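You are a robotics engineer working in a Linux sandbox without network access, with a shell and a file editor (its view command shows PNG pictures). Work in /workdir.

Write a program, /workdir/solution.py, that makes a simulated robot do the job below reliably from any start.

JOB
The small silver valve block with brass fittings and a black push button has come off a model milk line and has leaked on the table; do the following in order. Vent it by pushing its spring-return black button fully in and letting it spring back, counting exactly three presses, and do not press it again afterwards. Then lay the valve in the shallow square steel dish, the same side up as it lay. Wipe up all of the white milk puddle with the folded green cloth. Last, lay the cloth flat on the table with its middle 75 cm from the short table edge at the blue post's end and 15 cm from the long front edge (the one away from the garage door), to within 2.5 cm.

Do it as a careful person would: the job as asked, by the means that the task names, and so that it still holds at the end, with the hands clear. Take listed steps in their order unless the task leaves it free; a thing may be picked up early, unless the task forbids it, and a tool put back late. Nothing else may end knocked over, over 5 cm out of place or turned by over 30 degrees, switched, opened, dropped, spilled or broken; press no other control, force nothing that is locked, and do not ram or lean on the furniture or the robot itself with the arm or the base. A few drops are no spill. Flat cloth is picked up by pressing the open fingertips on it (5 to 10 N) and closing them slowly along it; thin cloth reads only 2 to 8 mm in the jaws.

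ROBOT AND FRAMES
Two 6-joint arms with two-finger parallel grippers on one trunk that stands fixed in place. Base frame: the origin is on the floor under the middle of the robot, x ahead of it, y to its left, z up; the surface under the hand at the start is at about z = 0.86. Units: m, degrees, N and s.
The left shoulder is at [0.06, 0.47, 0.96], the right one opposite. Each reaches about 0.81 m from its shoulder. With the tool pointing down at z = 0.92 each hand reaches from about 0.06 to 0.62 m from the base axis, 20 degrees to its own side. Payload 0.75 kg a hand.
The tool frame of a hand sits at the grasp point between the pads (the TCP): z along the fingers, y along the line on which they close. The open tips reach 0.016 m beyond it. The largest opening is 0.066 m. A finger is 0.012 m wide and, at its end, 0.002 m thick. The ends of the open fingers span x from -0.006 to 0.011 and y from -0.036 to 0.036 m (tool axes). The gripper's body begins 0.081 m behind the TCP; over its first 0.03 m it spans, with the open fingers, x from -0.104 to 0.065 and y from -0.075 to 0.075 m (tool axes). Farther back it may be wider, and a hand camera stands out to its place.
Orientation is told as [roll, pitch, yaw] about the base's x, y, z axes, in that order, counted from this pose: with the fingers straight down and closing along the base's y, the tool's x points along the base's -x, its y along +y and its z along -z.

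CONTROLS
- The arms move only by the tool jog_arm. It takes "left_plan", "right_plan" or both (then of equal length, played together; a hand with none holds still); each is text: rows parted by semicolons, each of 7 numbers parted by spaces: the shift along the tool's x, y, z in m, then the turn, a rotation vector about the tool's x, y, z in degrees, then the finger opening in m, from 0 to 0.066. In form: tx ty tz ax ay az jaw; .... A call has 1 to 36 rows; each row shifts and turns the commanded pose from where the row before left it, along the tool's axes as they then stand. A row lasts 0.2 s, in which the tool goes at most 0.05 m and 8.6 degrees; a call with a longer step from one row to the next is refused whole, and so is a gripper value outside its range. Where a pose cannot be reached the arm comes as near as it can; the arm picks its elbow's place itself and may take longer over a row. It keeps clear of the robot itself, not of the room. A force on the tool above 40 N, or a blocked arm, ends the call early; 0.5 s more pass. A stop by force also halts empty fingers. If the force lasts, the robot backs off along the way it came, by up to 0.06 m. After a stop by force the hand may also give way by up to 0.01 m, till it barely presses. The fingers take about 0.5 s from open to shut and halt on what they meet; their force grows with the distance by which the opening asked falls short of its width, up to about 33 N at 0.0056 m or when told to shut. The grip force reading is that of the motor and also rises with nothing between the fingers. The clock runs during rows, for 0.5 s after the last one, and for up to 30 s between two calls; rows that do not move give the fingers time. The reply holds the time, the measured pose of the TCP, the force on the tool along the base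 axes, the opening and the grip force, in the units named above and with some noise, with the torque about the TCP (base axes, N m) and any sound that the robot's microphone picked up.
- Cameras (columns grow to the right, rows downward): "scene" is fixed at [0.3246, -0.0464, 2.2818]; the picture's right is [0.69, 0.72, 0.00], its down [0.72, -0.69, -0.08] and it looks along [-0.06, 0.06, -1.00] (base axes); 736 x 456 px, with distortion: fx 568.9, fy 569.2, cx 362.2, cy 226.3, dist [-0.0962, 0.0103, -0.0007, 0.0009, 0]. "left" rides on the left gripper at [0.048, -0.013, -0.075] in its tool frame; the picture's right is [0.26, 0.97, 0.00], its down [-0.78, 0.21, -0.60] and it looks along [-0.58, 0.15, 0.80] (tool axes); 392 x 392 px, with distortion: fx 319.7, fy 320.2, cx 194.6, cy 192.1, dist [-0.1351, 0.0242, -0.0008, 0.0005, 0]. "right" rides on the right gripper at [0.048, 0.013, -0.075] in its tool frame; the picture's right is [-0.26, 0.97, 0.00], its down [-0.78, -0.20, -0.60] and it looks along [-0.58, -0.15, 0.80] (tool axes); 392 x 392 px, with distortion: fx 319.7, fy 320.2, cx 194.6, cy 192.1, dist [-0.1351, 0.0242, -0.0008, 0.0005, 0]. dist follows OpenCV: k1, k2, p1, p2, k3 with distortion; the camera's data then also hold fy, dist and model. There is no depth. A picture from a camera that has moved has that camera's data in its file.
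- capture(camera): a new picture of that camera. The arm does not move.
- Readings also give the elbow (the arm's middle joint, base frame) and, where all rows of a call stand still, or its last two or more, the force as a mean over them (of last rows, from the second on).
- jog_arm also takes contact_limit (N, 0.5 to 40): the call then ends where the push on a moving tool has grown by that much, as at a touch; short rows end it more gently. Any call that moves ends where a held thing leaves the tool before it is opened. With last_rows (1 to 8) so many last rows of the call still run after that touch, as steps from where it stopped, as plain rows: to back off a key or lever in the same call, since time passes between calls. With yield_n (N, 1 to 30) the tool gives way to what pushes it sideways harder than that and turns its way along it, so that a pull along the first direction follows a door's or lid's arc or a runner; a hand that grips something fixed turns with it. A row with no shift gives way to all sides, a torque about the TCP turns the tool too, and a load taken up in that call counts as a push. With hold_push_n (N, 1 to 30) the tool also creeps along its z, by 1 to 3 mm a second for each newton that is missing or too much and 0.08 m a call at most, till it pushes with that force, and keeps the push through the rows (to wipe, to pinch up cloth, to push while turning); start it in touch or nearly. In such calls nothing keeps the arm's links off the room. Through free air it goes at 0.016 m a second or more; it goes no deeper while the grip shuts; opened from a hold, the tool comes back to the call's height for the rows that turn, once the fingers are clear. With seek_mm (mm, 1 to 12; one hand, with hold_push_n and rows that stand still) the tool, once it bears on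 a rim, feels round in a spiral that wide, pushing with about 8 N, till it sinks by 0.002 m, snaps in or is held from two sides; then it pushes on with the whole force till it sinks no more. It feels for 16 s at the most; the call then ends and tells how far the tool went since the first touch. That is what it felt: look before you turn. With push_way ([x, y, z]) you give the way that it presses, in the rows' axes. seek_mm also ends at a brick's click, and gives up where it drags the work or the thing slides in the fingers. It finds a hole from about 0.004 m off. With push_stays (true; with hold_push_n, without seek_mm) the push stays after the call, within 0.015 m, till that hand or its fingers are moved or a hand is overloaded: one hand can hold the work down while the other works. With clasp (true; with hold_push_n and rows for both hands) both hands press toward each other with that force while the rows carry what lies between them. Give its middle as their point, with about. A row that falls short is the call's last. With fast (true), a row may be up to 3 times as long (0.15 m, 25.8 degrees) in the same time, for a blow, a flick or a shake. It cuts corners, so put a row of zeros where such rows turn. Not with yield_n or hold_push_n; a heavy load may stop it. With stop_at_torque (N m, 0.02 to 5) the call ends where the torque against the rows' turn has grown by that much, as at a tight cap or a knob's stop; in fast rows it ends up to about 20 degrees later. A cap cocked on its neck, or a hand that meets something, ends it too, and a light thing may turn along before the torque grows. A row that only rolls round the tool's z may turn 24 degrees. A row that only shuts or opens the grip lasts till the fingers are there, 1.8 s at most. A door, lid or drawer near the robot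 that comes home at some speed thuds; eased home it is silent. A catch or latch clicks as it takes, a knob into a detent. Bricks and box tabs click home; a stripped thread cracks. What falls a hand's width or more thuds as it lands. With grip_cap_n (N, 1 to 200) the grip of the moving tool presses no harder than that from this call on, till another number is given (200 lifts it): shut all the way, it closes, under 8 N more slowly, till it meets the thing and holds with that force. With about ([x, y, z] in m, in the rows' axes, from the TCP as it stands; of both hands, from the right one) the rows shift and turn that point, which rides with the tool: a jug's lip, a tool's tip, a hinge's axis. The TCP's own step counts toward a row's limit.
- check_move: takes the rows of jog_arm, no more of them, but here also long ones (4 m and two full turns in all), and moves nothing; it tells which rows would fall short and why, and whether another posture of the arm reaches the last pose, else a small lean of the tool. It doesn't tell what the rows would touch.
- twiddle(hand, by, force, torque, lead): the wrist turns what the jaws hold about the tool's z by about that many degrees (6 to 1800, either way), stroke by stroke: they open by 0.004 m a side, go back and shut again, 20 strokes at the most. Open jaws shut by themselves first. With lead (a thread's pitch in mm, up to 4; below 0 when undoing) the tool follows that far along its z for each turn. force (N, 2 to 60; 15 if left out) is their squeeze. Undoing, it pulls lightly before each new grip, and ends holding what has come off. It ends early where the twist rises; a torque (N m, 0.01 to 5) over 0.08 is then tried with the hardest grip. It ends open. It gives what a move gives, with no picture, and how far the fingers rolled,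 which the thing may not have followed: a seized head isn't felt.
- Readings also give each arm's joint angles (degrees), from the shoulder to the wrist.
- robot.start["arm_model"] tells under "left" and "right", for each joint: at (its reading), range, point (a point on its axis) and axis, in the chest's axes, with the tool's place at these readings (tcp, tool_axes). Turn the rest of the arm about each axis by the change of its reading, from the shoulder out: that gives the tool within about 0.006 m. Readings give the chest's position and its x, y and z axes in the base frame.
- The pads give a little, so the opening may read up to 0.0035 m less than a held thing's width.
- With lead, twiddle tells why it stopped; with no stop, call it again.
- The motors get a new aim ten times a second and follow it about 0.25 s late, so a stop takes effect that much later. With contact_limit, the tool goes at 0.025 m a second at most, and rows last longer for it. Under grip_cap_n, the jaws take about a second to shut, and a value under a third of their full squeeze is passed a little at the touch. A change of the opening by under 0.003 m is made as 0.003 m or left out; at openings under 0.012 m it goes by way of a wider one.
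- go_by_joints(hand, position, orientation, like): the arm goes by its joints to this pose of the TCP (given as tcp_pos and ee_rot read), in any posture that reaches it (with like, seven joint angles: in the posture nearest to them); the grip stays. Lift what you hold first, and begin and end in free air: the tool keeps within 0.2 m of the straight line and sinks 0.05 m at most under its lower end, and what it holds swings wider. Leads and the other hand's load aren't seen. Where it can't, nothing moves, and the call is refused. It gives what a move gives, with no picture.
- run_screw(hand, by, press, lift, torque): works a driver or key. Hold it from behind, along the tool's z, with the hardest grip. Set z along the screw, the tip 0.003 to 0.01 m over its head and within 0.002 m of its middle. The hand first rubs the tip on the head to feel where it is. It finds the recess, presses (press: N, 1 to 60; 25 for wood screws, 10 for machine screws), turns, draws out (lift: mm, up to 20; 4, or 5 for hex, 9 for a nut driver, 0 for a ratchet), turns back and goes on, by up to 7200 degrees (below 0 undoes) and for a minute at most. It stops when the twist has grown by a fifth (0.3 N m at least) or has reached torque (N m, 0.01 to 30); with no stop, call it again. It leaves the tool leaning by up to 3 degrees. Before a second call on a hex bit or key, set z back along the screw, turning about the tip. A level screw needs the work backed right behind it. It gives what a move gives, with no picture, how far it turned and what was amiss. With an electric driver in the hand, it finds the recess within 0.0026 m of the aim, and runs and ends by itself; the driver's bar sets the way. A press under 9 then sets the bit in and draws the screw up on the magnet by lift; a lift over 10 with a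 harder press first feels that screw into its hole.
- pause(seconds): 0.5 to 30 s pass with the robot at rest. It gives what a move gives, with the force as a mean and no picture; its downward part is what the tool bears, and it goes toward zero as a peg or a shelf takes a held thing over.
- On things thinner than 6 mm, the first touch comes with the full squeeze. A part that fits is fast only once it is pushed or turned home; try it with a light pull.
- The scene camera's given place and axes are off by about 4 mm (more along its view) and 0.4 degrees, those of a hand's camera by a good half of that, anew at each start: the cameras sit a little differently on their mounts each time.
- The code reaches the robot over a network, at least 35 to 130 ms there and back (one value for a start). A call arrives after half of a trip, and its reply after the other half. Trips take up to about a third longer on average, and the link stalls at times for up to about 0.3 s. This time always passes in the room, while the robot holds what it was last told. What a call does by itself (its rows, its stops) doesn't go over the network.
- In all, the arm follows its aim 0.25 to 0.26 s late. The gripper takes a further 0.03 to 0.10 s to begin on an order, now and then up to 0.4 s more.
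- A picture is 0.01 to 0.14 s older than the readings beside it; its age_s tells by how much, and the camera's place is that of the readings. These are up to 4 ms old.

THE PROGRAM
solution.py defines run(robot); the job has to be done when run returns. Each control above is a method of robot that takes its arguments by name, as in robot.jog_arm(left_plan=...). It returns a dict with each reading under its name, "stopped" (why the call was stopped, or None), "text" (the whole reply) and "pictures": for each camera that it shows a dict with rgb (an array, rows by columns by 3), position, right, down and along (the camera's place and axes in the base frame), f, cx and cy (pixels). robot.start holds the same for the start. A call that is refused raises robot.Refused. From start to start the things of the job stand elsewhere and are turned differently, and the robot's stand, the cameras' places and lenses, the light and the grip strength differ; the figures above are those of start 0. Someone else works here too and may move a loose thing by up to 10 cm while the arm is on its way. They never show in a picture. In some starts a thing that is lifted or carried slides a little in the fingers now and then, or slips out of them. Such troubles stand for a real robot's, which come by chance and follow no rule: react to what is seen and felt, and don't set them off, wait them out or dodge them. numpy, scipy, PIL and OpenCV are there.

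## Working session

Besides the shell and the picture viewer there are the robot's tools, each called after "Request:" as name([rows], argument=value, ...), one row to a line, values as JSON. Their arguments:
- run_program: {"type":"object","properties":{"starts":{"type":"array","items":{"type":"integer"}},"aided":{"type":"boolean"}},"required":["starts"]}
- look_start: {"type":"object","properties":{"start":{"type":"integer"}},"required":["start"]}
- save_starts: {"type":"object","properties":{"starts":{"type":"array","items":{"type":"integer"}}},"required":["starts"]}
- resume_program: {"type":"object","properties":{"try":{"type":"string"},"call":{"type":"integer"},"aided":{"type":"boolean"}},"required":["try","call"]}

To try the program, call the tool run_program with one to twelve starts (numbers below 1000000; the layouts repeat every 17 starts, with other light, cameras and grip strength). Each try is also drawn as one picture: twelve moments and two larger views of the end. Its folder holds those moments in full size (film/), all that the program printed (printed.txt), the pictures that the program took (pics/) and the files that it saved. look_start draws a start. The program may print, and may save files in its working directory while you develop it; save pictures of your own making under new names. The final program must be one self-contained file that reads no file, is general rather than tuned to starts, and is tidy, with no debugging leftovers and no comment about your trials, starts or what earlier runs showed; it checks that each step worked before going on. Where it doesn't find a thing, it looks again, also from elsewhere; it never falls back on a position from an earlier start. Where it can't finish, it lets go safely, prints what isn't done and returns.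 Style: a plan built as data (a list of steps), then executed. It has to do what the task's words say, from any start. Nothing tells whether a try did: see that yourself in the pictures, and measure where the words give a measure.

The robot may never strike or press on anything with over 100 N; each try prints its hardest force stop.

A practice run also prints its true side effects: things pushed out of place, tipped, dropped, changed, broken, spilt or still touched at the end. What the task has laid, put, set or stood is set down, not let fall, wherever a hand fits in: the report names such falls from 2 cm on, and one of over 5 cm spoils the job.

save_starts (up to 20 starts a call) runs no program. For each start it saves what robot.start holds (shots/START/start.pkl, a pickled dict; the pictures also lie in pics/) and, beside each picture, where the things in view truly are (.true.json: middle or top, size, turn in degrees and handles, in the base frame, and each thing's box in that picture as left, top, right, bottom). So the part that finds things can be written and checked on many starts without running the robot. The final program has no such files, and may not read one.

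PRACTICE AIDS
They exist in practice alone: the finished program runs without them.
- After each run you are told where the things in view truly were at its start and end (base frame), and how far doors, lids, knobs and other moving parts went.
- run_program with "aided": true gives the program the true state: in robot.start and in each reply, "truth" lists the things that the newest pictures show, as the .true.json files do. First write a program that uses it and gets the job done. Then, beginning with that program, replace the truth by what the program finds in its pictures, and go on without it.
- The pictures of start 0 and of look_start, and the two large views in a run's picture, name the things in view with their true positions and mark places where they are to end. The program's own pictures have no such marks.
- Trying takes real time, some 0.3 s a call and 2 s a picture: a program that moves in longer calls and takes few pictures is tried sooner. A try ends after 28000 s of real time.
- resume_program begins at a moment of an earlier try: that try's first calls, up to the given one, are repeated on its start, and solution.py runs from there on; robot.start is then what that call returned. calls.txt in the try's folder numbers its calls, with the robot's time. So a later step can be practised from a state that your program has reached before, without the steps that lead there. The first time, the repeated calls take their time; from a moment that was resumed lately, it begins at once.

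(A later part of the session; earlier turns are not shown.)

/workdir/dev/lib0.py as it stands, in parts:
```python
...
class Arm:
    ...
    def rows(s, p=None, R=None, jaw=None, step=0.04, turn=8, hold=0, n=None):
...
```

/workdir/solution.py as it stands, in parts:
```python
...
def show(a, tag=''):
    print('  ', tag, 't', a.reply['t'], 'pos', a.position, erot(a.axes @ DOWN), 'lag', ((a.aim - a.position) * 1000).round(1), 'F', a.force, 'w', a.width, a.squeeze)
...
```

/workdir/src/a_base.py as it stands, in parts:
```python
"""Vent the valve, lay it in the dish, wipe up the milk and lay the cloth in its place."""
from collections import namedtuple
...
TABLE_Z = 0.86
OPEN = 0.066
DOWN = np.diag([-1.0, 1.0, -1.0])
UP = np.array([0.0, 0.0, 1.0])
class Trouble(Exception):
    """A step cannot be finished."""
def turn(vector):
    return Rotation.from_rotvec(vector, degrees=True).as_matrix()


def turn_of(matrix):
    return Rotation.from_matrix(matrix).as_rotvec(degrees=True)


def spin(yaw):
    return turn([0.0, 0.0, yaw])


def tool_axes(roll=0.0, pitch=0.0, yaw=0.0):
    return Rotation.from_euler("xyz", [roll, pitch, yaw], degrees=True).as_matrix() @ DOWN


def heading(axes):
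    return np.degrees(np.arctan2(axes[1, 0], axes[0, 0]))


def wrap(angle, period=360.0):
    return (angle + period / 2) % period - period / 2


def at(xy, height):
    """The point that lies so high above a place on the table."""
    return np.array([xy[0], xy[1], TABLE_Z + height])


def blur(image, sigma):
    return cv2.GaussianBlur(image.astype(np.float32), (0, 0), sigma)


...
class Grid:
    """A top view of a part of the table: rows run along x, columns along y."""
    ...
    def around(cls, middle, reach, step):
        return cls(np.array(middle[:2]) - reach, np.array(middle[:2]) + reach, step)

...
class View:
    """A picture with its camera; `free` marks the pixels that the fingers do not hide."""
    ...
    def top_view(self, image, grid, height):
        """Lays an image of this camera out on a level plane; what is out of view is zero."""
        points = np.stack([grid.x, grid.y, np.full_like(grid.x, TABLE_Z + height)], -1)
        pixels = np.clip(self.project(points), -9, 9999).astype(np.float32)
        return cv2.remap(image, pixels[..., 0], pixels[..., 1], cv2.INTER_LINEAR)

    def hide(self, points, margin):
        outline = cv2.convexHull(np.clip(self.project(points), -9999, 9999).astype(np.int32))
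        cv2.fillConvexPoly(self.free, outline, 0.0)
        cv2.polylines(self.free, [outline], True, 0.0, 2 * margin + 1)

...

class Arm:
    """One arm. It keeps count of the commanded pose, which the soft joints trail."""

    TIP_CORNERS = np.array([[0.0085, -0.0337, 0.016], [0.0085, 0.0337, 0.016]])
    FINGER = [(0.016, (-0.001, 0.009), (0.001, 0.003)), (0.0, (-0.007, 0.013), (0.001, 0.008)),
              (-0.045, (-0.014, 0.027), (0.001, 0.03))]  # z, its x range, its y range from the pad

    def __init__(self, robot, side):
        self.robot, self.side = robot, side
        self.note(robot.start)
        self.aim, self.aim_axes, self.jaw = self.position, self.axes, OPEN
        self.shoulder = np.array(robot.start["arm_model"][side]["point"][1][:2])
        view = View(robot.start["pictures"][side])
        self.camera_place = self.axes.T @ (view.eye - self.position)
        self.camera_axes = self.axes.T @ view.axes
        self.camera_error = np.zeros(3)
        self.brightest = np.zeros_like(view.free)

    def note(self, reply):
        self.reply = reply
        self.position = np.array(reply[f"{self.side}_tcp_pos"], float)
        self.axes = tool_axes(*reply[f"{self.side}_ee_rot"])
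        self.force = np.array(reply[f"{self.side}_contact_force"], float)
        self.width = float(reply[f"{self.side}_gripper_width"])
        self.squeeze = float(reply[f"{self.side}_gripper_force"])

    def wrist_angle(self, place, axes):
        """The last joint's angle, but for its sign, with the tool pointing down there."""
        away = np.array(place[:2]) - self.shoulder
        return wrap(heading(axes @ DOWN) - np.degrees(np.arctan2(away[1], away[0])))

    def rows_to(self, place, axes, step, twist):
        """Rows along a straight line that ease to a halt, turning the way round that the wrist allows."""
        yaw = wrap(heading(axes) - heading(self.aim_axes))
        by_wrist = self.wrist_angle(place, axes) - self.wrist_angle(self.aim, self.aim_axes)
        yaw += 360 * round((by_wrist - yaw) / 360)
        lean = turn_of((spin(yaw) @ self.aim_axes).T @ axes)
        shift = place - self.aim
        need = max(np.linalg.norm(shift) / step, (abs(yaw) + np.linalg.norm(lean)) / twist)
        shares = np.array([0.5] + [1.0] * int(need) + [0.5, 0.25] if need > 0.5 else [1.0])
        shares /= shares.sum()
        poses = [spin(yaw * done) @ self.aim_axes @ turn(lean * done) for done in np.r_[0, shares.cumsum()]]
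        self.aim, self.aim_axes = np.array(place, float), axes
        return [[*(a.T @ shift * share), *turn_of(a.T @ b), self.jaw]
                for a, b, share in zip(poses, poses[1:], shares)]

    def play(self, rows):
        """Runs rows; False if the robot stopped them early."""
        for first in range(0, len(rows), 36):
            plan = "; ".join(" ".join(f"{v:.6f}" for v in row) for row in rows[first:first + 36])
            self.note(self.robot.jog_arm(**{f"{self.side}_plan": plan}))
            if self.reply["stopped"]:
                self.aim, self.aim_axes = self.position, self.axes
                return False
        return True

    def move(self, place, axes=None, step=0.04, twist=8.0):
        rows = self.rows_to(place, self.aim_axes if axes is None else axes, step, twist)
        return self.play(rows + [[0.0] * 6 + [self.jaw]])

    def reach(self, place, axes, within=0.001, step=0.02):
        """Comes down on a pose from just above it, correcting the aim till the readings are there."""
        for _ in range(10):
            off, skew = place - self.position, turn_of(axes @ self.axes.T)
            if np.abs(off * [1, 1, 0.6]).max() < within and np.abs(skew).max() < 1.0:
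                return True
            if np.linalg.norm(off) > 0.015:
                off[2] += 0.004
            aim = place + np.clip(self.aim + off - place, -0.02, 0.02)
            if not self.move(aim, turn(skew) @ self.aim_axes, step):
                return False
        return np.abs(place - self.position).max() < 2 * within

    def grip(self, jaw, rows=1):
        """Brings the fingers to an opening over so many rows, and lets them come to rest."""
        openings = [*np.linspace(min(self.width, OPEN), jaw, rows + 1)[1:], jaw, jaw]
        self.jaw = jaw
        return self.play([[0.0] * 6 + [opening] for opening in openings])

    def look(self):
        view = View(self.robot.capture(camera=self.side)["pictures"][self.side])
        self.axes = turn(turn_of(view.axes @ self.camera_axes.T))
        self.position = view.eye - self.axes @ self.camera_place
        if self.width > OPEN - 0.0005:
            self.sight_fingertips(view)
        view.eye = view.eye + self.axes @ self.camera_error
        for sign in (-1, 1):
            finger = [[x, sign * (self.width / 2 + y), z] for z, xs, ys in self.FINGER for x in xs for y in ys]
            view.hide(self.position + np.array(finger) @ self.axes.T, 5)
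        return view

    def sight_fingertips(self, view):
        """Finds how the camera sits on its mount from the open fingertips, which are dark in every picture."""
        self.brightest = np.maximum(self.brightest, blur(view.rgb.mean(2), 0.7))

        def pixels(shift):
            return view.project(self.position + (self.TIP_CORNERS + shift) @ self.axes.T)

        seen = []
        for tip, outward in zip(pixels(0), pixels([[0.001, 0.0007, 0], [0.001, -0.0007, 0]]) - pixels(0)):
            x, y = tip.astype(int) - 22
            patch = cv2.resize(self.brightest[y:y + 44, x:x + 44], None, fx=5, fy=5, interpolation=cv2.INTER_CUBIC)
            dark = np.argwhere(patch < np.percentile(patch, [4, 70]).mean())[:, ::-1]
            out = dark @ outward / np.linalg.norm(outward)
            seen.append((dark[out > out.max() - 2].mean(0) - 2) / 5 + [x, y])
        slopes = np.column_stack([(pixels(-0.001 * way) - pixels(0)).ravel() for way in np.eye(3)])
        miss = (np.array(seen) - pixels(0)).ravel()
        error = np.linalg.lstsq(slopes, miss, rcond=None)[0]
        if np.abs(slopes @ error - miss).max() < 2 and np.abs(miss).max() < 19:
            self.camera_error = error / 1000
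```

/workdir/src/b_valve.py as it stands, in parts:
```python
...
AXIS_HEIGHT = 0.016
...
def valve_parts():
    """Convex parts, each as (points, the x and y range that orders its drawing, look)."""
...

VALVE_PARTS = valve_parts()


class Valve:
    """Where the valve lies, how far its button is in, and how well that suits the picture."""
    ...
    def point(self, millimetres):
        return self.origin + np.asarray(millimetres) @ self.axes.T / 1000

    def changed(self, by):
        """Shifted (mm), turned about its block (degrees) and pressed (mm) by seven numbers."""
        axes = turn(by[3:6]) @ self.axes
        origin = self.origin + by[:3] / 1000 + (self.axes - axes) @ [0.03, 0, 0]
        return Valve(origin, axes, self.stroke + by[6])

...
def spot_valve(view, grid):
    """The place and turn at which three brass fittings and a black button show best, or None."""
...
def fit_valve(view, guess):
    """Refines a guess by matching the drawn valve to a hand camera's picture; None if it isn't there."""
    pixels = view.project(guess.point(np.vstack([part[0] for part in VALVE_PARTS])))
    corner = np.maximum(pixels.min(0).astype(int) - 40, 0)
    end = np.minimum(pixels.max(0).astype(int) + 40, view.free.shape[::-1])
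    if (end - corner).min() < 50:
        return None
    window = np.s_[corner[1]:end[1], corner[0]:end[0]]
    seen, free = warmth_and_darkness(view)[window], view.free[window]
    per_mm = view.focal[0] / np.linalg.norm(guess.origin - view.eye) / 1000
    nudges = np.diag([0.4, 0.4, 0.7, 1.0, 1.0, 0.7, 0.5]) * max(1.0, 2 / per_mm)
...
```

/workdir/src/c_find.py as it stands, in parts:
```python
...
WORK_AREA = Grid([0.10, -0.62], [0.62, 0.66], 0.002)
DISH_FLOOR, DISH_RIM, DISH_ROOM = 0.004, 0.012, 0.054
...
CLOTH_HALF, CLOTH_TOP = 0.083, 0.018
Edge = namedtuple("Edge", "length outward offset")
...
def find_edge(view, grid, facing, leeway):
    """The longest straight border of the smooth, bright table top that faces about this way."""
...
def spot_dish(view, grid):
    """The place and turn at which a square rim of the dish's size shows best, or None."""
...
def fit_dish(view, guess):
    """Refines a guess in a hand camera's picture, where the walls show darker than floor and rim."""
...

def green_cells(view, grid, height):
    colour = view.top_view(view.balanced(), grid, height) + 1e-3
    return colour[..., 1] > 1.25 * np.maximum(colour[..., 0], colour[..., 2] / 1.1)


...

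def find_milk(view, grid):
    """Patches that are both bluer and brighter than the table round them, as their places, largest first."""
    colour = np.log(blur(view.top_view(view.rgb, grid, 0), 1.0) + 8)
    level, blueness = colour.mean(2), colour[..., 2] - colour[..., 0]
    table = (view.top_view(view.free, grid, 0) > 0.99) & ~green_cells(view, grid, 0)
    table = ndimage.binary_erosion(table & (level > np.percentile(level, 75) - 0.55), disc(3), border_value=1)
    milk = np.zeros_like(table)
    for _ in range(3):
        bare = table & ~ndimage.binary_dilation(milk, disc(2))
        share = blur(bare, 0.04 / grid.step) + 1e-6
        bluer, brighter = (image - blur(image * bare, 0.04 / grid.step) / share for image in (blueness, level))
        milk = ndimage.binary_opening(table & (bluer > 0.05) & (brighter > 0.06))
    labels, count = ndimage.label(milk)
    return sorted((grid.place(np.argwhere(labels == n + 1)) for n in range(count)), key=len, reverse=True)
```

```bash
cd /workdir && python3 - <<'E'
s=open('src/a_base.py').read()
a=s.index('class Arm:'); b=s.index('    def look(self):')
s=s[:a]+'''class Arm:
    """One arm. It keeps count of the commanded pose, which the soft joints trail."""

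    HAND_LENGTH, WRIST_RANGE = 0.2, 169
    TIP_CORNERS = np.array([[0.0085, -0.0337, 0.016], [0.0085, 0.0337, 0.016]])
    FINGER = [(0.016, (-0.001, 0.009), (0.001, 0.003)), (0.0, (-0.007, 0.013), (0.001, 0.008)),
              (-0.045, (-0.014, 0.027), (0.001, 0.03))]  # z, its x range, its y range from the pad

    def __init__(self, robot, side):
        self.robot, self.side, self.clicks, self.parked = robot, side, 0, False
        self.note(robot.start)
        self.aim, self.aim_axes, self.jaw = self.position, self.axes, OPEN
        self.shoulder = np.add(robot.start["chest position"], robot.start["arm_model"][side]["point"][1])
        view = View(robot.start["pictures"][side])
        self.camera_place = self.axes.T @ (view.eye - self.position)
        self.camera_axes = turn(turn_of(self.axes.T @ view.axes))
        self.camera_error = np.zeros(3)
        self.brightest = np.zeros_like(view.free)

    def note(self, reply):
        self.reply = reply
        self.position = np.array(reply[f"{self.side}_tcp_pos"], float)
        self.axes = tool_axes(*reply[f"{self.side}_ee_rot"])
        self.force = np.array(reply[f"{self.side}_contact_force"], float)
        self.width = float(reply[f"{self.side}_gripper_width"])
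        self.clicks += sum(line.count("click") for line in reply["text"].splitlines() if "heard" in line)

    def wrist(self, place, axes):
        """Where the wrist is, from the shoulder, with the tool in that pose."""
        return place - self.HAND_LENGTH * axes[:, 2] - self.shoulder

    def wrist_angle(self, place, axes):
        """The last joint's angle, but for its sign, in that pose."""
        return wrap(heading(axes @ DOWN) - bearing(self.wrist(place, axes)))

    def pose_at(self, point, axes, offset=(0, 0, 0), span=0.585):
        """The pose that has a point at this offset from the TCP, leaned outward as far as the arm's span needs."""
        sideways = spin(bearing(point - self.shoulder)) @ [0, -1, 0]
        for lean in range(40):
            leaned = turn(lean * sideways) @ axes
            place = point - leaned @ offset
            if np.linalg.norm(self.wrist(place, leaned)) < span:
                break
        return place, leaned

    def rows_to(self, place, axes, step, twist=8.0):
        """Rows along a straight line that ease to a halt, turning the way round that the wrist allows."""
        yaw = wrap(heading(axes) - heading(self.aim_axes))
        by_wrist = self.wrist_angle(place, axes) - self.wrist_angle(self.aim, self.aim_axes)
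        yaw += 360 * round((by_wrist - yaw) / 360)
        lean = turn_of((spin(yaw) @ self.aim_axes).T @ axes)
        shift = place - self.aim
        need = max(np.linalg.norm(shift) / step, (abs(yaw) + np.linalg.norm(lean)) / twist)
        shares = np.array([0.5] + [1.0] * int(need) + [0.5, 0.25] if need > 0.5 else [1.0])
        shares /= shares.sum()
        poses = [spin(yaw * done) @ self.aim_axes @ turn(lean * done) for done in np.r_[0, shares.cumsum()]]
        self.aim, self.aim_axes = np.array(place, float), axes
        return [[*(a.T @ shift * share), *turn_of(a.T @ b), self.jaw]
                for a, b, share in zip(poses, poses[1:], shares)] + self.rest(1)

    def rest(self, rows):
        return [[0.0] * 6 + [self.jaw]] * rows

    def play(self, rows, push=None):
        """Runs rows, bearing down with a force if one is given; False if the robot stopped them early."""
        options = {"hold_push_n": push, "push_way": (-UP @ self.aim_axes).tolist()} if push else {}
        for first in range(0, len(rows), 36):
            plan = "; ".join(" ".join(f"{v:.6f}" for v in row) for row in rows[first:first + 36])
            self.note(self.robot.jog_arm(**{f"{self.side}_plan": plan}, **options))
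            if self.reply["stopped"]:
                self.aim, self.aim_axes = self.position, self.axes
                return False
        if push:
            self.aim = np.r_[self.aim[:2], self.position[2]]
        return True

    def move(self, place, axes, step=0.04, twist=8.0):
        return self.play(self.rows_to(place, axes, step, twist))

    def reach(self, place, axes, within, step=0.02, twist=8.0):
        """Comes down on a pose from just above it, correcting the aim till the readings are there."""
        for _ in range(10):
            off, skew = place - self.position, turn_of(axes @ self.axes.T)
            if np.abs(off * [1, 1, 0.6]).max() < within and np.abs(skew).max() < 1.0:
                return
            if off[2] < 0 and self.force[2] > 15:
                return
            if np.linalg.norm(off) > 0.015:
                off[2] += 0.004
            aim = place + np.clip(self.aim + off - place, -0.025, [0.025, 0.025, 0.04])
            if not self.move(aim, turn(skew) @ self.aim_axes, step, twist):
                return

    def touch_down(self, push):
        """Sinks till it bears on something with that force."""
        for _ in range(4):
            height = self.position[2]
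            self.play(self.rest(8), push)
            if height - self.position[2] < 0.004:
                return

    def lift(self, height):
        """Goes straight up till the TCP is at least so high above the table."""
        if self.position[2] < TABLE_Z + height:
            self.reach(*self.pose_at(at(self.position, height), self.axes), 0.006)

    def swing(self, angles):
        """Passes round the shoulder, well above the table, by these angles outward from straight ahead."""
        for angle in angles:
            axes = spin(angle * np.sign(self.shoulder[1]))
            if not any(self.move(at(self.shoulder + 0.27 * axes[:, 0], 0.24), axes @ DOWN, step)
                       for step in (0.04, 0.02)):
                raise Trouble(f"the {self.side} arm is blocked")

    def park(self):
        if not self.parked:
            self.lift(0.08)
            self.swing([0, 50, 100])
            self.parked = True

    def unpark(self):
        if self.parked:
            self.parked = False
            self.swing([50, 0])

    def grip(self, jaw, rows=1):
        """Brings the fingers to an opening over so many rows, and lets them come to rest."""
        openings = np.linspace(np.clip(self.width, 0, OPEN), jaw, rows + 1)[1:]
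        self.jaw = jaw
        self.play([[0.0] * 6 + [opening] for opening in openings] + self.rest(2))
        for _ in range(2):
            if self.reply["stopped"]:
                self.play(self.rest(3))

'''+s[b:]
s=s.replace('''def heading(axes):
    return np.degrees(np.arctan2(axes[1, 0], axes[0, 0]))
''','''def bearing(vector):
    return np.degrees(np.arctan2(vector[1], vector[0]))


def heading(axes):
    return bearing(axes[:, 0])
''')
s=s.replace('''def blur(image''','''def apart(one, other):
    """The distance between two places, seen from above."""
    return np.linalg.norm(np.asarray(one)[..., :2] - np.asarray(other)[..., :2], axis=-1)


def blur(image''')
open('src/a_base.py','w').write(s)
s=open('src/b_valve.py').read()
s=s.replace("VALVE_PARTS = valve_parts()\n","VALVE_PARTS = valve_parts()\nVALVE_POINTS = np.vstack([part[0] for part in VALVE_PARTS])\nVALVE_MIDDLE = np.array([22.0, -1.0, 0.0])\n")
s=s.replace("guess.point(np.vstack([part[0] for part in VALVE_PARTS]))","guess.point(VALVE_POINTS)")
s=s.replace('''    def changed(self, by):''','''    @property
    def middle(self):
        return self.point(VALVE_MIDDLE)

    def changed(self, by):''')
open('src/b_valve.py','w').write(s)
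s=open('src/c_find.py').read()
s=s.replace('''def find_milk''','''def shows_cloth(view, cloth):
    """Whether a hand camera's picture has the cloth about where it was seen before."""
    grid = Grid.around(cloth.middle, 0.16, 0.004)
    cells = np.argwhere(view.top_view(view.free, grid, CLOTH_TOP) > 0.99)
    beyond = np.abs((grid.place(cells) - cloth.middle) @ spin(cloth.yaw)[:2, :2]).max(1) - CLOTH_HALF
    green = green_cells(view, grid, CLOTH_TOP)[tuple(cells.T)]
    wrong = np.where(green, beyond > 0.045, beyond < -0.025)
    return wrong.sum() < 0.08 * green.sum()


def find_milk''')
s=s.replace('''def green_cells''','''def sight_dish(view, near, valve=None):
    """The dish in a hand camera's picture, round the valve if that is in the way; None if it isn't there."""
    if valve:
        view.hide(valve.point(VALVE_POINTS), 4)
    guess = spot_dish(view, Grid.around(near, 0.22, 0.002))
    dish = guess and fit_dish(view, guess)
    return dish if dish and dish.match > 0.42 else None


def green_cells''')
open('src/c_find.py','w').write(s)
E
cat > src/d_job.py <<'E'
# ---------------------------------------------------------------- the job
# A grasp is the place between the pads in the valve's frame (mm), the opening to come with, and the
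# tool's turns from the valve, best first. The valve is longer than the fingers open, so the button
# is pressed by a slanting squeeze against the root of the single fitting.

Grasp = namedtuple("Grasp", "spot opening yaws")
SQUEEZE = Grasp((40.5, 22.3, 8.0), OPEN, (-109, 71))
HOLD = Grasp((18.5, -28.0, 6.0), 0.052, (90, 84, 96, 78, 102))
PAD_X, HELD_WIDTH, CARRY_HEIGHT = 0.003, (0.024, 0.038), 0.024
PRESSES = 3
CLOTH_GOAL = np.array([0.15, 0.75])  # from the front edge, from the short edge
STRIP_DEPTH = 0.275                  # how far from the front edge the table is clear


class Job:
    def __init__(self, robot):
        self.robot = robot
        self.left, self.right = Arm(robot, "left"), Arm(robot, "right")
        self.front = self.short = self.valve = self.dish = self.cloth = self.puddle = None

    # ------------------------------------------------------------ looking

    def use(self, arm):
        (self.right if arm is self.left else self.left).park()
        arm.unpark()
        return arm

    def overview(self):
        self.left.park()
        self.right.park()
        return View(self.robot.capture(camera="scene")["pictures"]["scene"])

    def look_from_above(self, arm, target):
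        """A hand camera's picture from high up, with its free middle band along the table."""
        eye = at([min(target[0], 0.25), np.clip(target[1], *(arm.shoulder[1] + np.array([-0.2, 0.2])))], 0.45)
        along = (at(target, 0) - eye) / np.linalg.norm(at(target, 0) - eye)
        right = np.cross([0, np.sign(arm.shoulder[1]), 0], along)
        right /= np.linalg.norm(right)
        axes = np.column_stack([right, np.cross(along, right), along]) @ arm.camera_axes.T
        self.use(arm).lift(0.08)
        arm.reach(eye - axes @ arm.camera_place, axes, 0.01, step=0.04)
        return arm.look()

    def find(self, name, finder, view=None):
        """Looks with the scene camera, and failing that with the hands from several places."""
        found = finder(view or self.overview())
        for arm, y in ((self.left, 0.35), (self.left, 0.1), (self.right, -0.1), (self.right, -0.35)):
            if found is None:
                found = finder(self.look_from_above(arm, [0.33, y]))
        if found is None:
            raise Trouble(f"the {name} was not found")
        return found

    def from_edges(self, places):
        """How far places are from the front edge and from the short edge."""
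        return np.stack([edge.offset - places[..., :2] @ edge.outward for edge in (self.front, self.short)], -1)

    def on_table(self, distances):
        """The place that is so far from the front edge and from the short edge."""
        return np.linalg.solve([self.front.outward, self.short.outward],
                               np.subtract([self.front.offset, self.short.offset], distances))

    def milk_in(self, view, grid):
        """The patches of milk on the clear strip of the table, largest first."""
        return [patch for patch in find_milk(view, grid)
                if 0.02 < self.front.offset - patch.mean(0) @ self.front.outward < STRIP_DEPTH
                and apart(patch.mean(0), self.dish.origin) > 0.09]

    def survey(self):
        def front_edge(view):
            edge = find_edge(view, Grid([0.08, -0.6], [0.4, 0.6], 0.002), 180, 8)
            return edge if edge.length > 0.15 else None

        def puddle(view):
            patches = self.milk_in(view, Grid.around(self.valve.middle, 0.35, 0.002))
            return patches[0] if patches and len(patches[0]) > 400 else None

        scene = self.overview()
        self.front = self.find("table's front edge", front_edge, scene)
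        self.valve = self.find("valve", lambda view: spot_valve(view, WORK_AREA), scene)
        self.dish = self.find("dish", lambda view: spot_dish(view, WORK_AREA), scene)
        self.puddle = self.find("puddle", puddle, scene)
        self.short = find_edge(scene, Grid([0.15, self.dish.origin[1] + 0.09], [0.65, 0.95], 0.002),
                               bearing(self.front.outward) % 360 - 90, 1)
        if self.short.length < 0.06:
            self.short = self.short_edge_from_dish()

    def short_edge_from_dish(self):
        """Where the scene camera misses the short edge, a hand camera measures it from the dish."""
        outward = spin(-90)[:2, :2] @ self.front.outward
        for beyond in (0.15, 0.19, 0.11):
            view = self.look_from_above(self.left, self.dish.origin[:2] + beyond * outward)
            dish = sight_dish(view, self.dish.origin)
            if dish:
                grid = Grid(dish.origin[:2] + [-0.2, 0.09], dish.origin[:2] + [0.2, 0.6], 0.002)
                edge = find_edge(view, grid, bearing(outward), 9)
                if edge.length > 0.06:
                    gap = edge.offset - dish.origin[:2] @ edge.outward
                    return Edge(edge.length, outward, self.dish.origin[:2] @ outward + gap)
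        raise Trouble("the table's short edge was not found")

    # ------------------------------------------------------------ the valve

    def sight_valve(self, view):
        """Brings the valve's pose up to date from a hand camera's picture; False if it doesn't show."""
        valve = fit_valve(view, Valve(self.valve.origin, self.valve.axes))
        if valve is None:
            guess = spot_valve(view, Grid.around(self.valve.middle, 0.18, 0.002))
            valve = guess and fit_valve(view, guess)
        self.valve = valve or self.valve
        return valve is not None

    def view_valve(self, yaw):
        """Takes a close picture of the valve from above, searching for it if it has been moved."""
        for again in range(4):
            arm = self.use(self.left)
            arm.lift(0.07)
            arm.grip(OPEN)
            arm.reach(*arm.pose_at(self.valve.middle, tool_axes(yaw=yaw + 40 * again), (-0.04, 0, 0.11)), 0.006, 0.04)
            view = arm.look()
            if self.sight_valve(view):
                return view
            self.valve = self.find("valve", lambda picture: spot_valve(picture, WORK_AREA))
        raise Trouble("the hand camera does not show the valve")

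    def grasp_pose(self, grasp, yaw, height=0.0):
        return self.left.pose_at(self.valve.point(grasp.spot), self.valve.axes @ spin(yaw) @ DOWN, (PAD_X, 0, height))

    def grasp_yaw(self, grasp):
        return min(grasp.yaws, key=lambda yaw: max(Arm.WRIST_RANGE,
                                                   abs(self.left.wrist_angle(*self.grasp_pose(grasp, yaw)))))

    def line_up(self, grasp, yaw, height, within):
        """Moves and looks till the fingers are there; False if the valve isn't where it was."""
        arm = self.left
        for tries in range(5):
            arm.reach(*self.grasp_pose(grasp, yaw, height), within)
            before = self.valve
            if not self.sight_valve(arm.look()) or apart(before.point(VALVE_POINTS),
                                                         self.valve.point(VALVE_POINTS)).max() > 0.02:
                return False
            place, axes = self.grasp_pose(grasp, yaw, height)
            miss = np.abs((place - arm.position) @ axes * [1, 1, 0.5]).max() / within
            if max(miss, abs(turn_of(axes @ arm.axes.T)[2]) / 1.5) < 1.2 + 0.2 * tries:
                return True
        return False

    def close_in(self, grasp):
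        """Brings the open fingers round the valve."""
        for _ in range(5):
            self.view_valve(heading(self.valve.axes) + self.grasp_yaw(grasp))
            yaw = self.grasp_yaw(grasp)
            lean = np.degrees(np.arccos(min(1.0, -self.grasp_pose(grasp, yaw)[1][:, 2] @ self.valve.axes[:, 2])))
            if grasp is SQUEEZE and lean > 5.5:
                self.bring_valve_nearer()
            elif self.line_up(grasp, yaw, 0.03, 0.002):
                self.left.grip(grasp.opening)
                if self.line_up(grasp, yaw, 0.0, 0.001 if grasp is SQUEEZE else 0.002):
                    return
        raise Trouble("the fingers could not be brought round the valve")

    def press_button(self):
        """One squeeze and release; gives how often the button went in."""
        arm = self.left
        self.close_in(SQUEEZE)
        clicks, free = arm.clicks, self.valve.stroke
        arm.grip(0.042, 8)
        seen_in = self.sight_valve(arm.look()) and self.valve.stroke > free + 2.5 and 0.046 < arm.width < 0.053
        arm.grip(OPEN)
        self.sight_valve(arm.look())
        return max(arm.clicks - clicks, int(seen_in))

    def vent(self):
        presses = 0
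        for _ in range(3 * PRESSES):
            presses += self.press_button()
            if presses >= PRESSES:
                return
        raise Trouble(f"the button went in only {presses} times")

    def holding(self):
        return HELD_WIDTH[0] < self.left.width < HELD_WIDTH[1]

    def carry(self, place, axes, within=0.003):
        """Moves the held valve's middle there, turned so; False if it has slipped out."""
        arm = self.left
        offset, lie = arm.axes.T @ (self.valve.middle - arm.position), arm.axes.T @ self.valve.axes
        arm.reach(*arm.pose_at(place, axes @ lie.T, offset), within, step=0.012, twist=5.0)
        axes = arm.axes @ lie
        self.valve = Valve(arm.position + arm.axes @ offset - axes @ VALVE_MIDDLE / 1000, axes)
        return self.holding()

    def pick_up_valve(self):
        self.close_in(HOLD)
        self.left.grip(0.0, 8)
        self.sight_valve(self.left.look())
        return self.holding() and self.carry(self.valve.middle + CARRY_HEIGHT * UP, self.valve.axes)

    def let_go(self):
        """Sets down what the left hand holds, and opens it."""
        if self.left.jaw < HELD_WIDTH[0]:
            if self.left.width > 0.005:
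                self.left.touch_down(2)
            self.left.grip(min(OPEN, max(self.left.width, 0.02) + 0.014), 5)
        self.left.lift(0.07)
        self.left.grip(OPEN)

    def easiest_turn(self, place, yaws):
        """Of these headings for the held valve at a place, the one that turns the wrist least."""
        arm = self.left
        now = arm.wrist_angle(arm.position, arm.axes)

        def effort(yaw):
            change = spin(yaw - heading(self.valve.axes))
            angle = arm.wrist_angle(place + change @ (arm.position - self.valve.middle), change @ arm.axes)
            return abs(angle - now) + 10 * max(0, abs(angle) - 130)

        return min(yaws, key=effort)

    def bring_valve_nearer(self):
        """Moves the valve to the nearest free place at which the tool can stand upright over it."""
        places = WORK_AREA.place(np.argwhere(WORK_AREA.x > 0)[::7])
        depth = self.from_edges(places)[:, 0]
        crowded = np.max([0.07 - depth, depth - STRIP_DEPTH + 0.07, apart(places, self.left.shoulder) - 0.5,
                          0.16 - apart(places, self.dish.origin), 0.12 - apart(places, self.puddle.mean(0))], 0)
        place = places[np.argmin(apart(places, self.valve.middle) + 20 * np.maximum(crowded, 0))]
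        if self.pick_up_valve():
            place = at(place, AXIS_HEIGHT + CARRY_HEIGHT)
            self.carry(place, spin(self.easiest_turn(place, range(0, 360, 10))))
        self.let_go()

    def carry_over_dish(self):
        """Brings the held valve over the dish's middle, along a diagonal, where it has most room."""
        over = (AXIS_HEIGHT + CARRY_HEIGHT) * UP
        for _ in range(5):
            place = self.dish.origin + over
            yaw = self.easiest_turn(place, heading(self.dish.axes) + np.arange(45, 360, 90))
            if not self.carry(place, self.dish.axes @ spin(yaw - heading(self.dish.axes))):
                return
            view = self.left.look()
            self.sight_valve(view)
            dish = sight_dish(view, self.dish.origin, self.valve)
            self.dish = dish or spot_dish(View(self.robot.capture(camera="scene")["pictures"]["scene"]),
                                          WORK_AREA) or self.dish
            if apart(self.valve.middle, self.dish.origin + self.dish.axes @ over) < 0.006:
                return

    def valve_is_in_dish(self):
        view = self.view_valve(heading(self.left.axes @ DOWN))
        dish = sight_dish(view, self.valve.middle, self.valve)
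        if dish is None:
            self.dish = self.find("dish", lambda picture: spot_dish(picture, WORK_AREA))
            self.valve = self.find("valve", lambda picture: spot_valve(picture, WORK_AREA))
        self.dish = dish or self.dish
        return np.abs((self.valve.point(VALVE_POINTS) - self.dish.origin) @ self.dish.axes)[:, :2].max() < DISH_ROOM

    def lay_valve_in_dish(self):
        for _ in range(6):
            if self.pick_up_valve():
                self.carry_over_dish()
            self.let_go()
            if self.valve_is_in_dish():
                return
        raise Trouble("the valve does not lie in the dish")

    # ------------------------------------------------------------ the cloth

    def bear_on_cloth(self, farthest):
        """Presses the open fingertips on the cloth's middle; gives the tool's axes that square the cloth up."""
        for _ in range(4):
            arm = self.use(self.right)
            upright = tool_axes(yaw=bearing(farthest - arm.shoulder[:2]))
            squared = arm.pose_at(at(farthest, CLOTH_TOP), upright, (PAD_X, 0, 0.016), span=0.56)[1]
            axes = spin(wrap(self.cloth.yaw - bearing(self.front.outward), 90)) @ squared
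            touching = at(self.cloth.middle, CLOTH_TOP) - axes @ (PAD_X, 0, 0.016)
            arm.move(*arm.pose_at(touching + 0.07 * UP, axes))
            arm.reach(touching + 0.02 * UP, axes, 0.003)
            if shows_cloth(arm.look(), self.cloth):
                arm.touch_down(WIPE_PUSH)
                return spin(heading(squared) - heading(axes)) @ arm.aim_axes
            self.cloth = self.find("cloth", find_cloth)
        raise Trouble("the hand camera does not show the cloth")

    def slide_cloth(self, path):
        """Slides the cloth, square to the table, through places given from its edges; gives a new overview."""
        arm = self.right
        places = [self.on_table(distances) for distances in path]
        axes = self.bear_on_cloth(max(places + [self.cloth.middle], key=lambda place: apart(place, arm.shoulder)))
        offset = arm.axes.T @ (at(self.cloth.middle, CLOTH_TOP) - arm.position)
        for place in places + places[-1:]:
            shift = (at(place, 0) - axes @ offset - arm.position) * [1, 1, 0]
            if not arm.play(arm.rows_to(arm.aim + shift, axes, step=0.006, twist=3.0), WIPE_PUSH):
                break
        arm.move(np.r_[arm.position[:2], arm.aim[2]], arm.aim_axes)
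        view = self.overview()
        self.cloth = self.find("cloth", find_cloth, view)
        return view

    def strokes_over(self, milk):
        """A path that passes the cloth over the milk twice, well beyond it, and draws it off again."""
        spread = self.from_edges(milk)
        (near, first), (far, _) = spread.min(0), spread.max(0)
        lane = np.clip((near + far) / 2, CLOTH_HALF, STRIP_DEPTH - CLOTH_HALF - 0.012)
        start = self.from_edges(self.puddle)[:, 1].max() + 0.04 + CLOTH_HALF
        end = max(first - 0.045, self.from_edges(self.dish.origin)[1] + 0.105) + CLOTH_HALF
        return [(lane, start), (lane, end), (lane, end + 0.09), (lane, end), (lane, start)]

    def wipe(self):
        self.cloth = self.find("cloth", find_cloth)
        milk = self.puddle
        self.slide_cloth([(CLOTH_GOAL[0], self.strokes_over(milk)[0][1])])
        for _ in range(4):
            view = self.slide_cloth(self.strokes_over(milk))
            patches = [patch for patch in self.milk_in(view, Grid.around(self.puddle.mean(0), 0.2, 0.002))
                       if apart(patch.mean(0), self.puddle).min() < 0.07]
            if not patches:
                return
            milk = np.vstack(patches)
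        raise Trouble("some milk is left")

    def lay_cloth(self):
        extra = np.zeros(2)
        for _ in range(6):
            self.slide_cloth([CLOTH_GOAL + extra])
            miss = CLOTH_GOAL - self.from_edges(self.cloth.middle)
            if np.linalg.norm(miss) < 0.007:
                return
            extra = np.clip(miss / 2, -0.006, 0.006)
        if np.linalg.norm(miss) > 0.02:
            raise Trouble(f"the cloth lies {100 * np.linalg.norm(miss):.1f} cm from its place")


WIPE_PUSH = 7

PLAN = [
    ("look over the table", Job.survey),
    ("press the button three times", Job.vent),
    ("lay the valve in the dish", Job.lay_valve_in_dish),
    ("wipe up the milk", Job.wipe),
    ("lay the cloth in its place", Job.lay_cloth),
]


def run(robot):
    job = Job(robot)
    for number, (name, step) in enumerate(PLAN):
        try:
            step(job)
        except (Trouble, robot.Refused) as trouble:
            print(f"Stopped: {trouble}. Not done: {'; '.join(name for name, _ in PLAN[number:])}.")
            job.let_go()
            job.right.lift(0.1)
            return
        print(f"Done: {name}.")
E
cat > dev/spy.py <<'E'


import pickle, time
np.set_printoptions(precision=4, suppress=True, linewidth=250)
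LOG = open('log.txt', 'w')
def log(*a): print(*a, file=LOG, flush=True)
def truth(r):
    t = r.get('truth') or []
    if isinstance(t, dict): t = t.get('things', t)
    return {x['name']: x for x in t}
def erot(R): return Rotation.from_matrix(R).as_euler('xyz', degrees=True).round(1)
class Spy:
    def __init__(s, robot): s.robot = robot; s.n = 0; s.last = dict(robot.start); s.T = truth(robot.start)
    def __getattr__(s, k): return getattr(s.robot, k)
    def jog_arm(s, **kw):
        r = s.robot.jog_arm(**kw); s.last = dict(r)
        if r['stopped']: log('STOPPED', r['t'], r['stopped'])
        for l in r['text'].split('\n'):
            if l and not l.startswith(('left_', 'right_', 't:', 'chest')): log('TEXT', r['t'], l[:200])
        return r
    def capture(s, camera):
        r = s.robot.capture(camera=camera); s.T.update(truth(r))
        if camera == 'scene': s.keep(View(r['pictures']['scene']), camera)
        return r
    def keep(s, view, camera, **more):
        d = dict(view.__dict__); d['rgb'] = d['rgb'].astype(np.uint8); d['free'] = d['free'].astype(np.uint8)
        pickle.dump(dict(view=d, T=s.T, t=s.last['t'], **more), open('v%03d_%s.pkl' % (s.n, camera), 'wb')); s.n += 1
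def tv():
    v, b = SPY.T.get('push-button air valve'), SPY.T.get('black valve button')
    return (v['centre'], v['yaw'], v['tilt'], b['now']) if v and b else None
def after(owner, name, f):
    g = owner[name] if isinstance(owner, dict) else getattr(owner, name)
    def h(*a, **k):
        r = g(*a, **k); f(r, *a, **k); return r
    if isinstance(owner, dict): owner[name] = h
    else: setattr(owner, name, h)
def before(owner, name):
    g = getattr(owner, name)
    def h(*a, **k):
        log('>>', name, SPY.last['t'], *[np.round(x, 3).tolist() if name == 'slide_cloth' else x for x in a[1:]]); return g(*a, **k)
    setattr(owner, name, h)
after(Arm, 'play', lambda r, s, rows, push=None: log('    mv', s.side[0], s.reply['t'], 'n', len(rows), 'push', push, (s.position * 1000).round(1), erot(s.axes @ DOWN), 'lag', ((s.aim - s.position) * 1000).round(1), 'F', s.force, 'w', s.width, s.reply[s.side + '_gripper_force'], 'q7', s.reply[s.side + '_joint angles'][6], round(s.wrist_angle(s.position, s.axes))))
after(Arm, 'look', lambda r, s: SPY.keep(r, s.side, position=s.position, axes=s.axes, width=s.width))
def sv(r, j, view):
    v, L = j.valve, j.left
    log('  valve', SPY.n - 1, r, (v.middle * 1000).round(), erot(v.axes), 'stroke %.1f match %.2f' % (v.stroke, v.match), 'pad', (v.axes.T @ (L.position + L.axes[:, 0] * 0.003 - v.origin) * 1000).round(1), erot(v.axes.T @ L.axes @ DOWN), tv(), 'w', L.width)
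after(Job, 'sight_valve', sv)
def sd(r, view, g): log('  dishfit', SPY.n - 1, r.origin, erot(r.axes), '%.2f' % r.match, 'spot %.2f' % g.match, g.origin, [SPY.T.get('square weighing dish', {}).get(k) for k in ('centre', 'yaw')])
after(globals(), 'fit_dish', sd)
after(globals(), 'spot_dish', lambda r, *a: log('  dishspot', SPY.n - 1, r and (r.origin, round(heading(r.axes)), round(r.match, 2))))
after(globals(), 'spot_valve', lambda r, *a: log('  valvespot', SPY.n - 1, r and (r.middle, round(heading(r.axes)), round(r.match, 2))))
after(globals(), 'find_edge', lambda r, *a: log('  edge', SPY.n - 1, '%.3f' % r.length, r.outward, '%.4f' % r.offset))
after(globals(), 'find_cloth', lambda r, *a: log('  cloth', SPY.n - 1, r and (r.middle, JOB.from_edges(r.middle), '%.1f %.2f' % (r.yaw, r.share)), [SPY.T.get('folded cleaning cloth', {}).get(k) for k in ('centre', 'yaw', 'size')]))
after(globals(), 'shows_cloth', lambda r, *a: log('  shows_cloth', SPY.n - 1, r))
after(Job, 'milk_in', lambda r, *a: log('  milk', SPY.n - 1, [(len(p), p.mean(0).round(3).tolist()) for p in r]))
for _n in ('press_button', 'pick_up_valve', 'valve_is_in_dish'): after(Job, _n, lambda r, *a, _n=_n: log('<<', _n, r))
for _n in ('press_button', 'pick_up_valve', 'carry_over_dish', 'let_go', 'bring_valve_nearer', 'slide_cloth'): before(Job, _n)
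def _init(r, j, robot):
    global JOB; JOB = j
after(Job, '__init__', _init)
_run = run
def run(robot):
    global SPY
    SPY = Spy(robot); _run(SPY); log('END', SPY.last['t'], 'clicks', JOB.left.clicks, JOB.right.clicks); print('t', SPY.last['t'], 'clicks', JOB.left.clicks)
E
cat > dev/x_edge.py <<'E'
def edge_test(j):
    e = j.short_edge_from_dish(); log('EDGE hand-scene %.1f mm' % (1000 * (e.offset - e.outward @ j.on_table([0.15, 0]))), j.short.length)
PLAN.insert(1, ('edge test', edge_test))
E
cat > mk.sh <<'E'
cd /workdir; cat src/a_base.py src/b_valve.py src/c_find.py src/d_job.py "$@" > solution.py; python3 -c "import ast;ast.parse(open('solution.py').read())"
E
sh mk.sh dev/spy.py dev/x_edge.py; wc -l solution.py
```

```text
1003 solution.py
```

Request:
run_program(starts=[0], aided=true)

```text
start 0: the program ran to its end; ended at 171 s after 98 calls; force stops 2, the hardest at 40 N; side effects: folded cloth was laid on the spill, not wiped over it; picture: runs/011_start0/film.png
truly, at the start (base frame, m): black valve button middle [0.335, 0.151, 0.876], slid to -0.0 (shut 0.0, open 0.004); push-button air valve middle [0.299, 0.153, 0.874], turned 96.0 degrees; weigh dish top [0.375, 0.425, 0.864], turned -12.0 degrees; folded cleaning cloth middle [0.31, -0.215, 0.87], turned -33.0 degrees; table front strip top [0.325, -0.12, 0.86], turned -90.0 degrees; square weighing dish middle [0.375, 0.425, 0.866], turned -12.0 degrees; steel spur gear middle [0.525, -0.255, 0.874], turned -90.0 degrees; set-screw shaft collar middle [0.5, -0.33, 0.867], turned -90.0 degrees; bearing inner ring middle [0.621, 0.313, 0.892], turned to 0.0 degrees (shut 0.0, open 360.0); scrubbing brush middle [0.615, -0.265, 0.877], turned -8.0 degrees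; black pillow block bearing middle [0.623, 0.313, 0.893], turned -90.0 degrees
truly, at the end (base frame, m): black valve button middle [0.335, 0.151, 0.876], slid to -0.0 (shut 0.0, open 0.004); push-button air valve middle [0.299, 0.153, 0.874], turned 96.0 degrees; weigh dish top [0.375, 0.425, 0.864], turned -12.0 degrees; folded cleaning cloth middle [0.31, -0.215, 0.87], turned -33.0 degrees; table front strip top [0.325, -0.12, 0.86], turned -90.0 degrees
truly, parts that move: black valve button slides from 0 (shut) to 4 (open) mm: -0 at the start, -0 to -0 on the way, -0 at the end; bearing inner ring turns from 0 (shut) to 360 (open) degrees: 0 at the start, 0 to 0 on the way, 0 at the end
Done: look over the table.
Done: edge test.
Stopped: the hand camera does not show the valve. Not done: press the button three times; lay the valve in the dish; wipe up the milk; lay the cloth in its place.
t 170.5 clicks 0
```

```bash
cd /workdir && head -60 runs/011_start0/log.txt | cut -c1-190
```

```text
TEXT 2.6 left joints allow a turn about the tool's z of: [170.0, -170.0]
    mv l 2.6 n 10 push None [ 330.2  470.4 1098.3] [-0.6  0.2  0. ] lag [-0.1 -0.4  1.7] F [ 5.9 -2.3  5.3] w 0.066 0.1 q7 -0.5 -1
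TEXT 5.2 left joints allow a turn about the tool's z of: [170.0, -170.0]
    mv l 5.2 n 10 push None [ 231.2  674.7 1093.9] [-0.9  1.2 49.8] lag [2.5 2.1 6.1] F [-5.7 -9.7 -7.6] w 0.066 0.0 q7 -0.9 -1
TEXT 7.8 left joints allow a turn about the tool's z of: [170.0, -170.0]
    mv l 7.8 n 10 push None [  13.7  733.7 1089.6] [-0.4  1.9 99.7] lag [-0.5  2.2 10.4] F [  2.7 -11.1  -6.9] w 0.066 0.0 q7 -0.6 -1
TEXT 11.4 right joints allow a turn about the tool's z of: [170.0, -170.0]
    mv r 11.4 n 15 push None [ 330.3 -472.5 1092.1] [ 1.3  1.2 -0.1] lag [-0.2  2.5  7.9] F [-0.3  1.2 -9.3] w 0.066 0.0 q7 -1.3 1
TEXT 14.0 right joints allow a turn about the tool's z of: [170.0, -170.0]
    mv r 14.0 n 10 push None [ 231.3 -676.5 1091.6] [  1.3   1.6 -49.5] lag [ 2.4 -0.3  8.4] F [-6.7 10.  -7.2] w 0.066 0.1 q7 -1.6 2
TEXT 16.6 right joints allow a turn about the tool's z of: [170.0, -170.0]
    mv r 16.6 n 10 push None [  12.6 -734.7 1089.8] [  0.3   2.2 -99.5] lag [ 0.6 -1.2 10.2] F [ 3.  11.7 -8.6] w 0.066 0.0 q7 -0.9 1
  edge 0 0.553 [-1.     -0.0035] -0.1885
  valvespot 0 (array([0.3   , 0.1493, 0.876 ]), 6, 0.91)
  dishspot 0 (array([0.3794, 0.4289, 0.86  ]), 78, 0.58)
  milk 0 [(1322, [0.383, 0.044])]
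  edge 0 0.360 [0. 1.] 0.6685
TEXT 20.2 left joints allow a turn about the tool's z of: [170.0, -170.0]
    mv l 20.2 n 10 push None [ 228.8  674.7 1094.7] [-1.1  1.2 50.3] lag [4.9 2.1 5.3] F [-8.2 -8.2 -7.8] w 0.066 0.1 q7 -0.9 -1
TEXT 22.8 left joints allow a turn about the tool's z of: [170.0, -170.0]
    mv l 22.8 n 10 push None [ 326.9  470.5 1098.4] [-0.7  0.5  0.4] lag [ 3.2 -0.5  1.6] F [-11.2   0.3  -8.5] w 0.066 0.0 q7 -0.2 0
TEXT 25.8 left hand out of reach, approached as far as the arm can: row 12 (row 12: joint 5 at its end (1 is at the shoulder); short by 0.006 m and 2.0 degrees)
TEXT 25.8 left joints allow a turn about the tool's z of: [200.0, -140.0]
    mv l 25.8 n 16 push None [ 284.7  557.4 1203.6] [-23.3  24.4  53.1] lag [-7.2 15.6 24.7] F [ -6.5  -9.7 -13. ] w 0.066 0.1 q7 31.2 10
TEXT 26.8 left hand out of reach, approached as far as the arm can: row 2 (row 2: joint 5 at its end (1 is at the shoulder); short by 0.016 m and 6.0 degrees)
TEXT 26.8 left joints allow a turn about the tool's z of: [200.0, -140.0]
    mv l 26.8 n 5 push None [ 284.   560.8 1208.1] [-24.8  25.2  55. ] lag [-17.   28.3  43.3] F [ -5.3  -9.4 -12.4] w 0.066 0.0 q7 32.9 10
TEXT 28.4 left joints allow a turn about the tool's z of: [0.0, 0.0]
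    mv l 28.4 n 5 push None [ 280.7  573.  1218. ] [-27.8  29.1  62.9] lag [-23.4  25.5  44.7] F [ 2.1  0.6 -2.4] w 0.066 0.0 q7 39.5 11
  dishspot 1 (array([0.3489, 0.4344, 0.86  ]), 78, 0.6)
  dishfit 1 [0.3538 0.4284 0.8543] [ 0.5  0.8 76. ] 0.77 spot 0.60 [0.3489 0.4344 0.86  ] [[0.375, 0.425, 0.866], -12.0]
  edge 1 0.262 [0.0244 0.9997] 0.6725
EDGE hand-scene -4.2 mm 0.3599607601761818
>> press_button 28.4
TEXT 30.0 left joints allow a turn about the tool's z of: [0.0, 0.0]
    mv l 30.0 n 3 push None [ 280.6  573.  1218.1] [-27.8  29.1  62.9] lag [-23.3  25.5  44.6] F [ 1.7 -0.5 -2.7] w 0.066 0.1 q7 39.5 11
TEXT 30.8 left hand out of reach, approached as far as the arm can: row 1 (row 1: joint 5 at its end (1 is at the shoulder); short by 0.007 m and 4.0 degrees)
TEXT 30.8 left joints allow a turn about the tool's z of: [210.0, -130.0]
    mv l 30.8 n 29 push None [ 280.6  573.  1218.1] [-27.8  29.1  62.9] lag [   5.1 -359.7 -192.1] F [ 2.5 -0.6 -3.1] w 0.066 0.1 q7 39.5 11
TEXT 35.6 left hand out of reach, approached as far as the arm can: row 21 (row 21: joint 6 at its end (1 is at the shoulder); short by 0.001 m and 3.0 degrees)
TEXT 35.6 left joints allow a turn about the tool's z of: [350.0, 0.0]
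    mv l 35.6 n 31 push None [ 278.   586.1 1159. ] [   5.7   17.9 -151.4] lag [  36.  -422.8 -198. ] F [5.6 5.  8.9] w 0.066 0.0 q7 175.1 175
TEXT 39.0 left hand out of reach, approached as far as the arm can: row 14 (row 14: joint 5 at its end (1 is at the shoulder); short by 0.001 m and 5.0 degrees)
TEXT 39.0 left joints allow a turn about the tool's z of: [240.0, -100.0]
TEXT 39.8 left hand out of reach, approached as far as the arm can: row 1 (row 1: joint 5 at its end (1 is at the shoulder); short by 0.0 m and 7.0 degrees)
TEXT 39.8 left joints allow a turn about the tool's z of: [240.0, -100.0]
    mv l 39.8 n 43 push None [ 276.2  588.8 1154.3] [ 18.9  70.1 130.9] lag [  57.8 -425.5 -193.3] F [ -6.4 -11.4  -6. ] w 0.066 0.0 q7 70.6 68
TEXT 44.6 left hand out of reach, approached as far as the arm can: row 21 (row 21: joint 6 at its end (1 is at the shoulder); short by 0.001 m and 3.0 degrees)
TEXT 44.6 left joints allow a turn about the tool's z of: [350.0, 0.0]
    mv l 44.6 n 28 push None [ 275.5  589.5 1155.5] [ -10.3  -15.3 -157.7] lag [  58.5 -426.2 -194.5] F [-10.9  -2.8 -12.4] w 0.066 0.1 q7 175.3 -179
TEXT 45.7 left hand out of reach, approached as far as the arm can: row 2 (row 2: joint 6 at its end (1 is at the shoulder); short by 0.001 m and 5.0 degrees)
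TEXT 45.7 left joints allow a turn about the tool's z of: [350.0, 0.0]
    mv l 45.7 n 12 push None [ 275.6  590.7 1156.4] [  -9.2  -17.5 -156.6] lag [  58.4 -427.4 -195.4] F [-10.6  -4.5 -11. ] w 0.066 0.3 q7 175.5 -179
TEXT 46.7 left hand out of reach, approached as far as the arm can: row 2 (row 2: joint 5, 6 at its end (1 is at the shoulder); short by 0.001 m and 5.0 degrees)
TEXT 46.7 left joints allow a turn about the tool's z of: [350.0, 0.0]
    mv l 46.7 n 12 push None [ 274.5  593.7 1156.7] [  -8.2  -19.1 -155.6] lag [  59.5 -430.4 -195.7] F [-10.8  -6.1 -12.2] w 0.066 0.1 q7 175.4 -179
TEXT 47.7 left hand out of reach, approached as far as the arm can: row 2 (row 2: joint 5, 6 at its end (1 is at the shoulder); short by 0.001 m and 4.0 degrees)
TEXT 47.7 left joints allow a turn about the tool's z of: [350.0, 0.0]
    mv l 47.7 n 15 push None [ 273.2  595.5 1157.4] [  -7.3  -20.2 -154.8] lag [  60.8 -432.2 -196.4] F [-10.9  -5.6 -12.1] w 0.066 0.0 q7 175.3 -180
TEXT 50.5 left hand out of reach, approached as far as the arm can: row 11 (row 11: joint 6 at its end (1 is at the shoulder); short by 0.002 m and 4.0 degrees)
```

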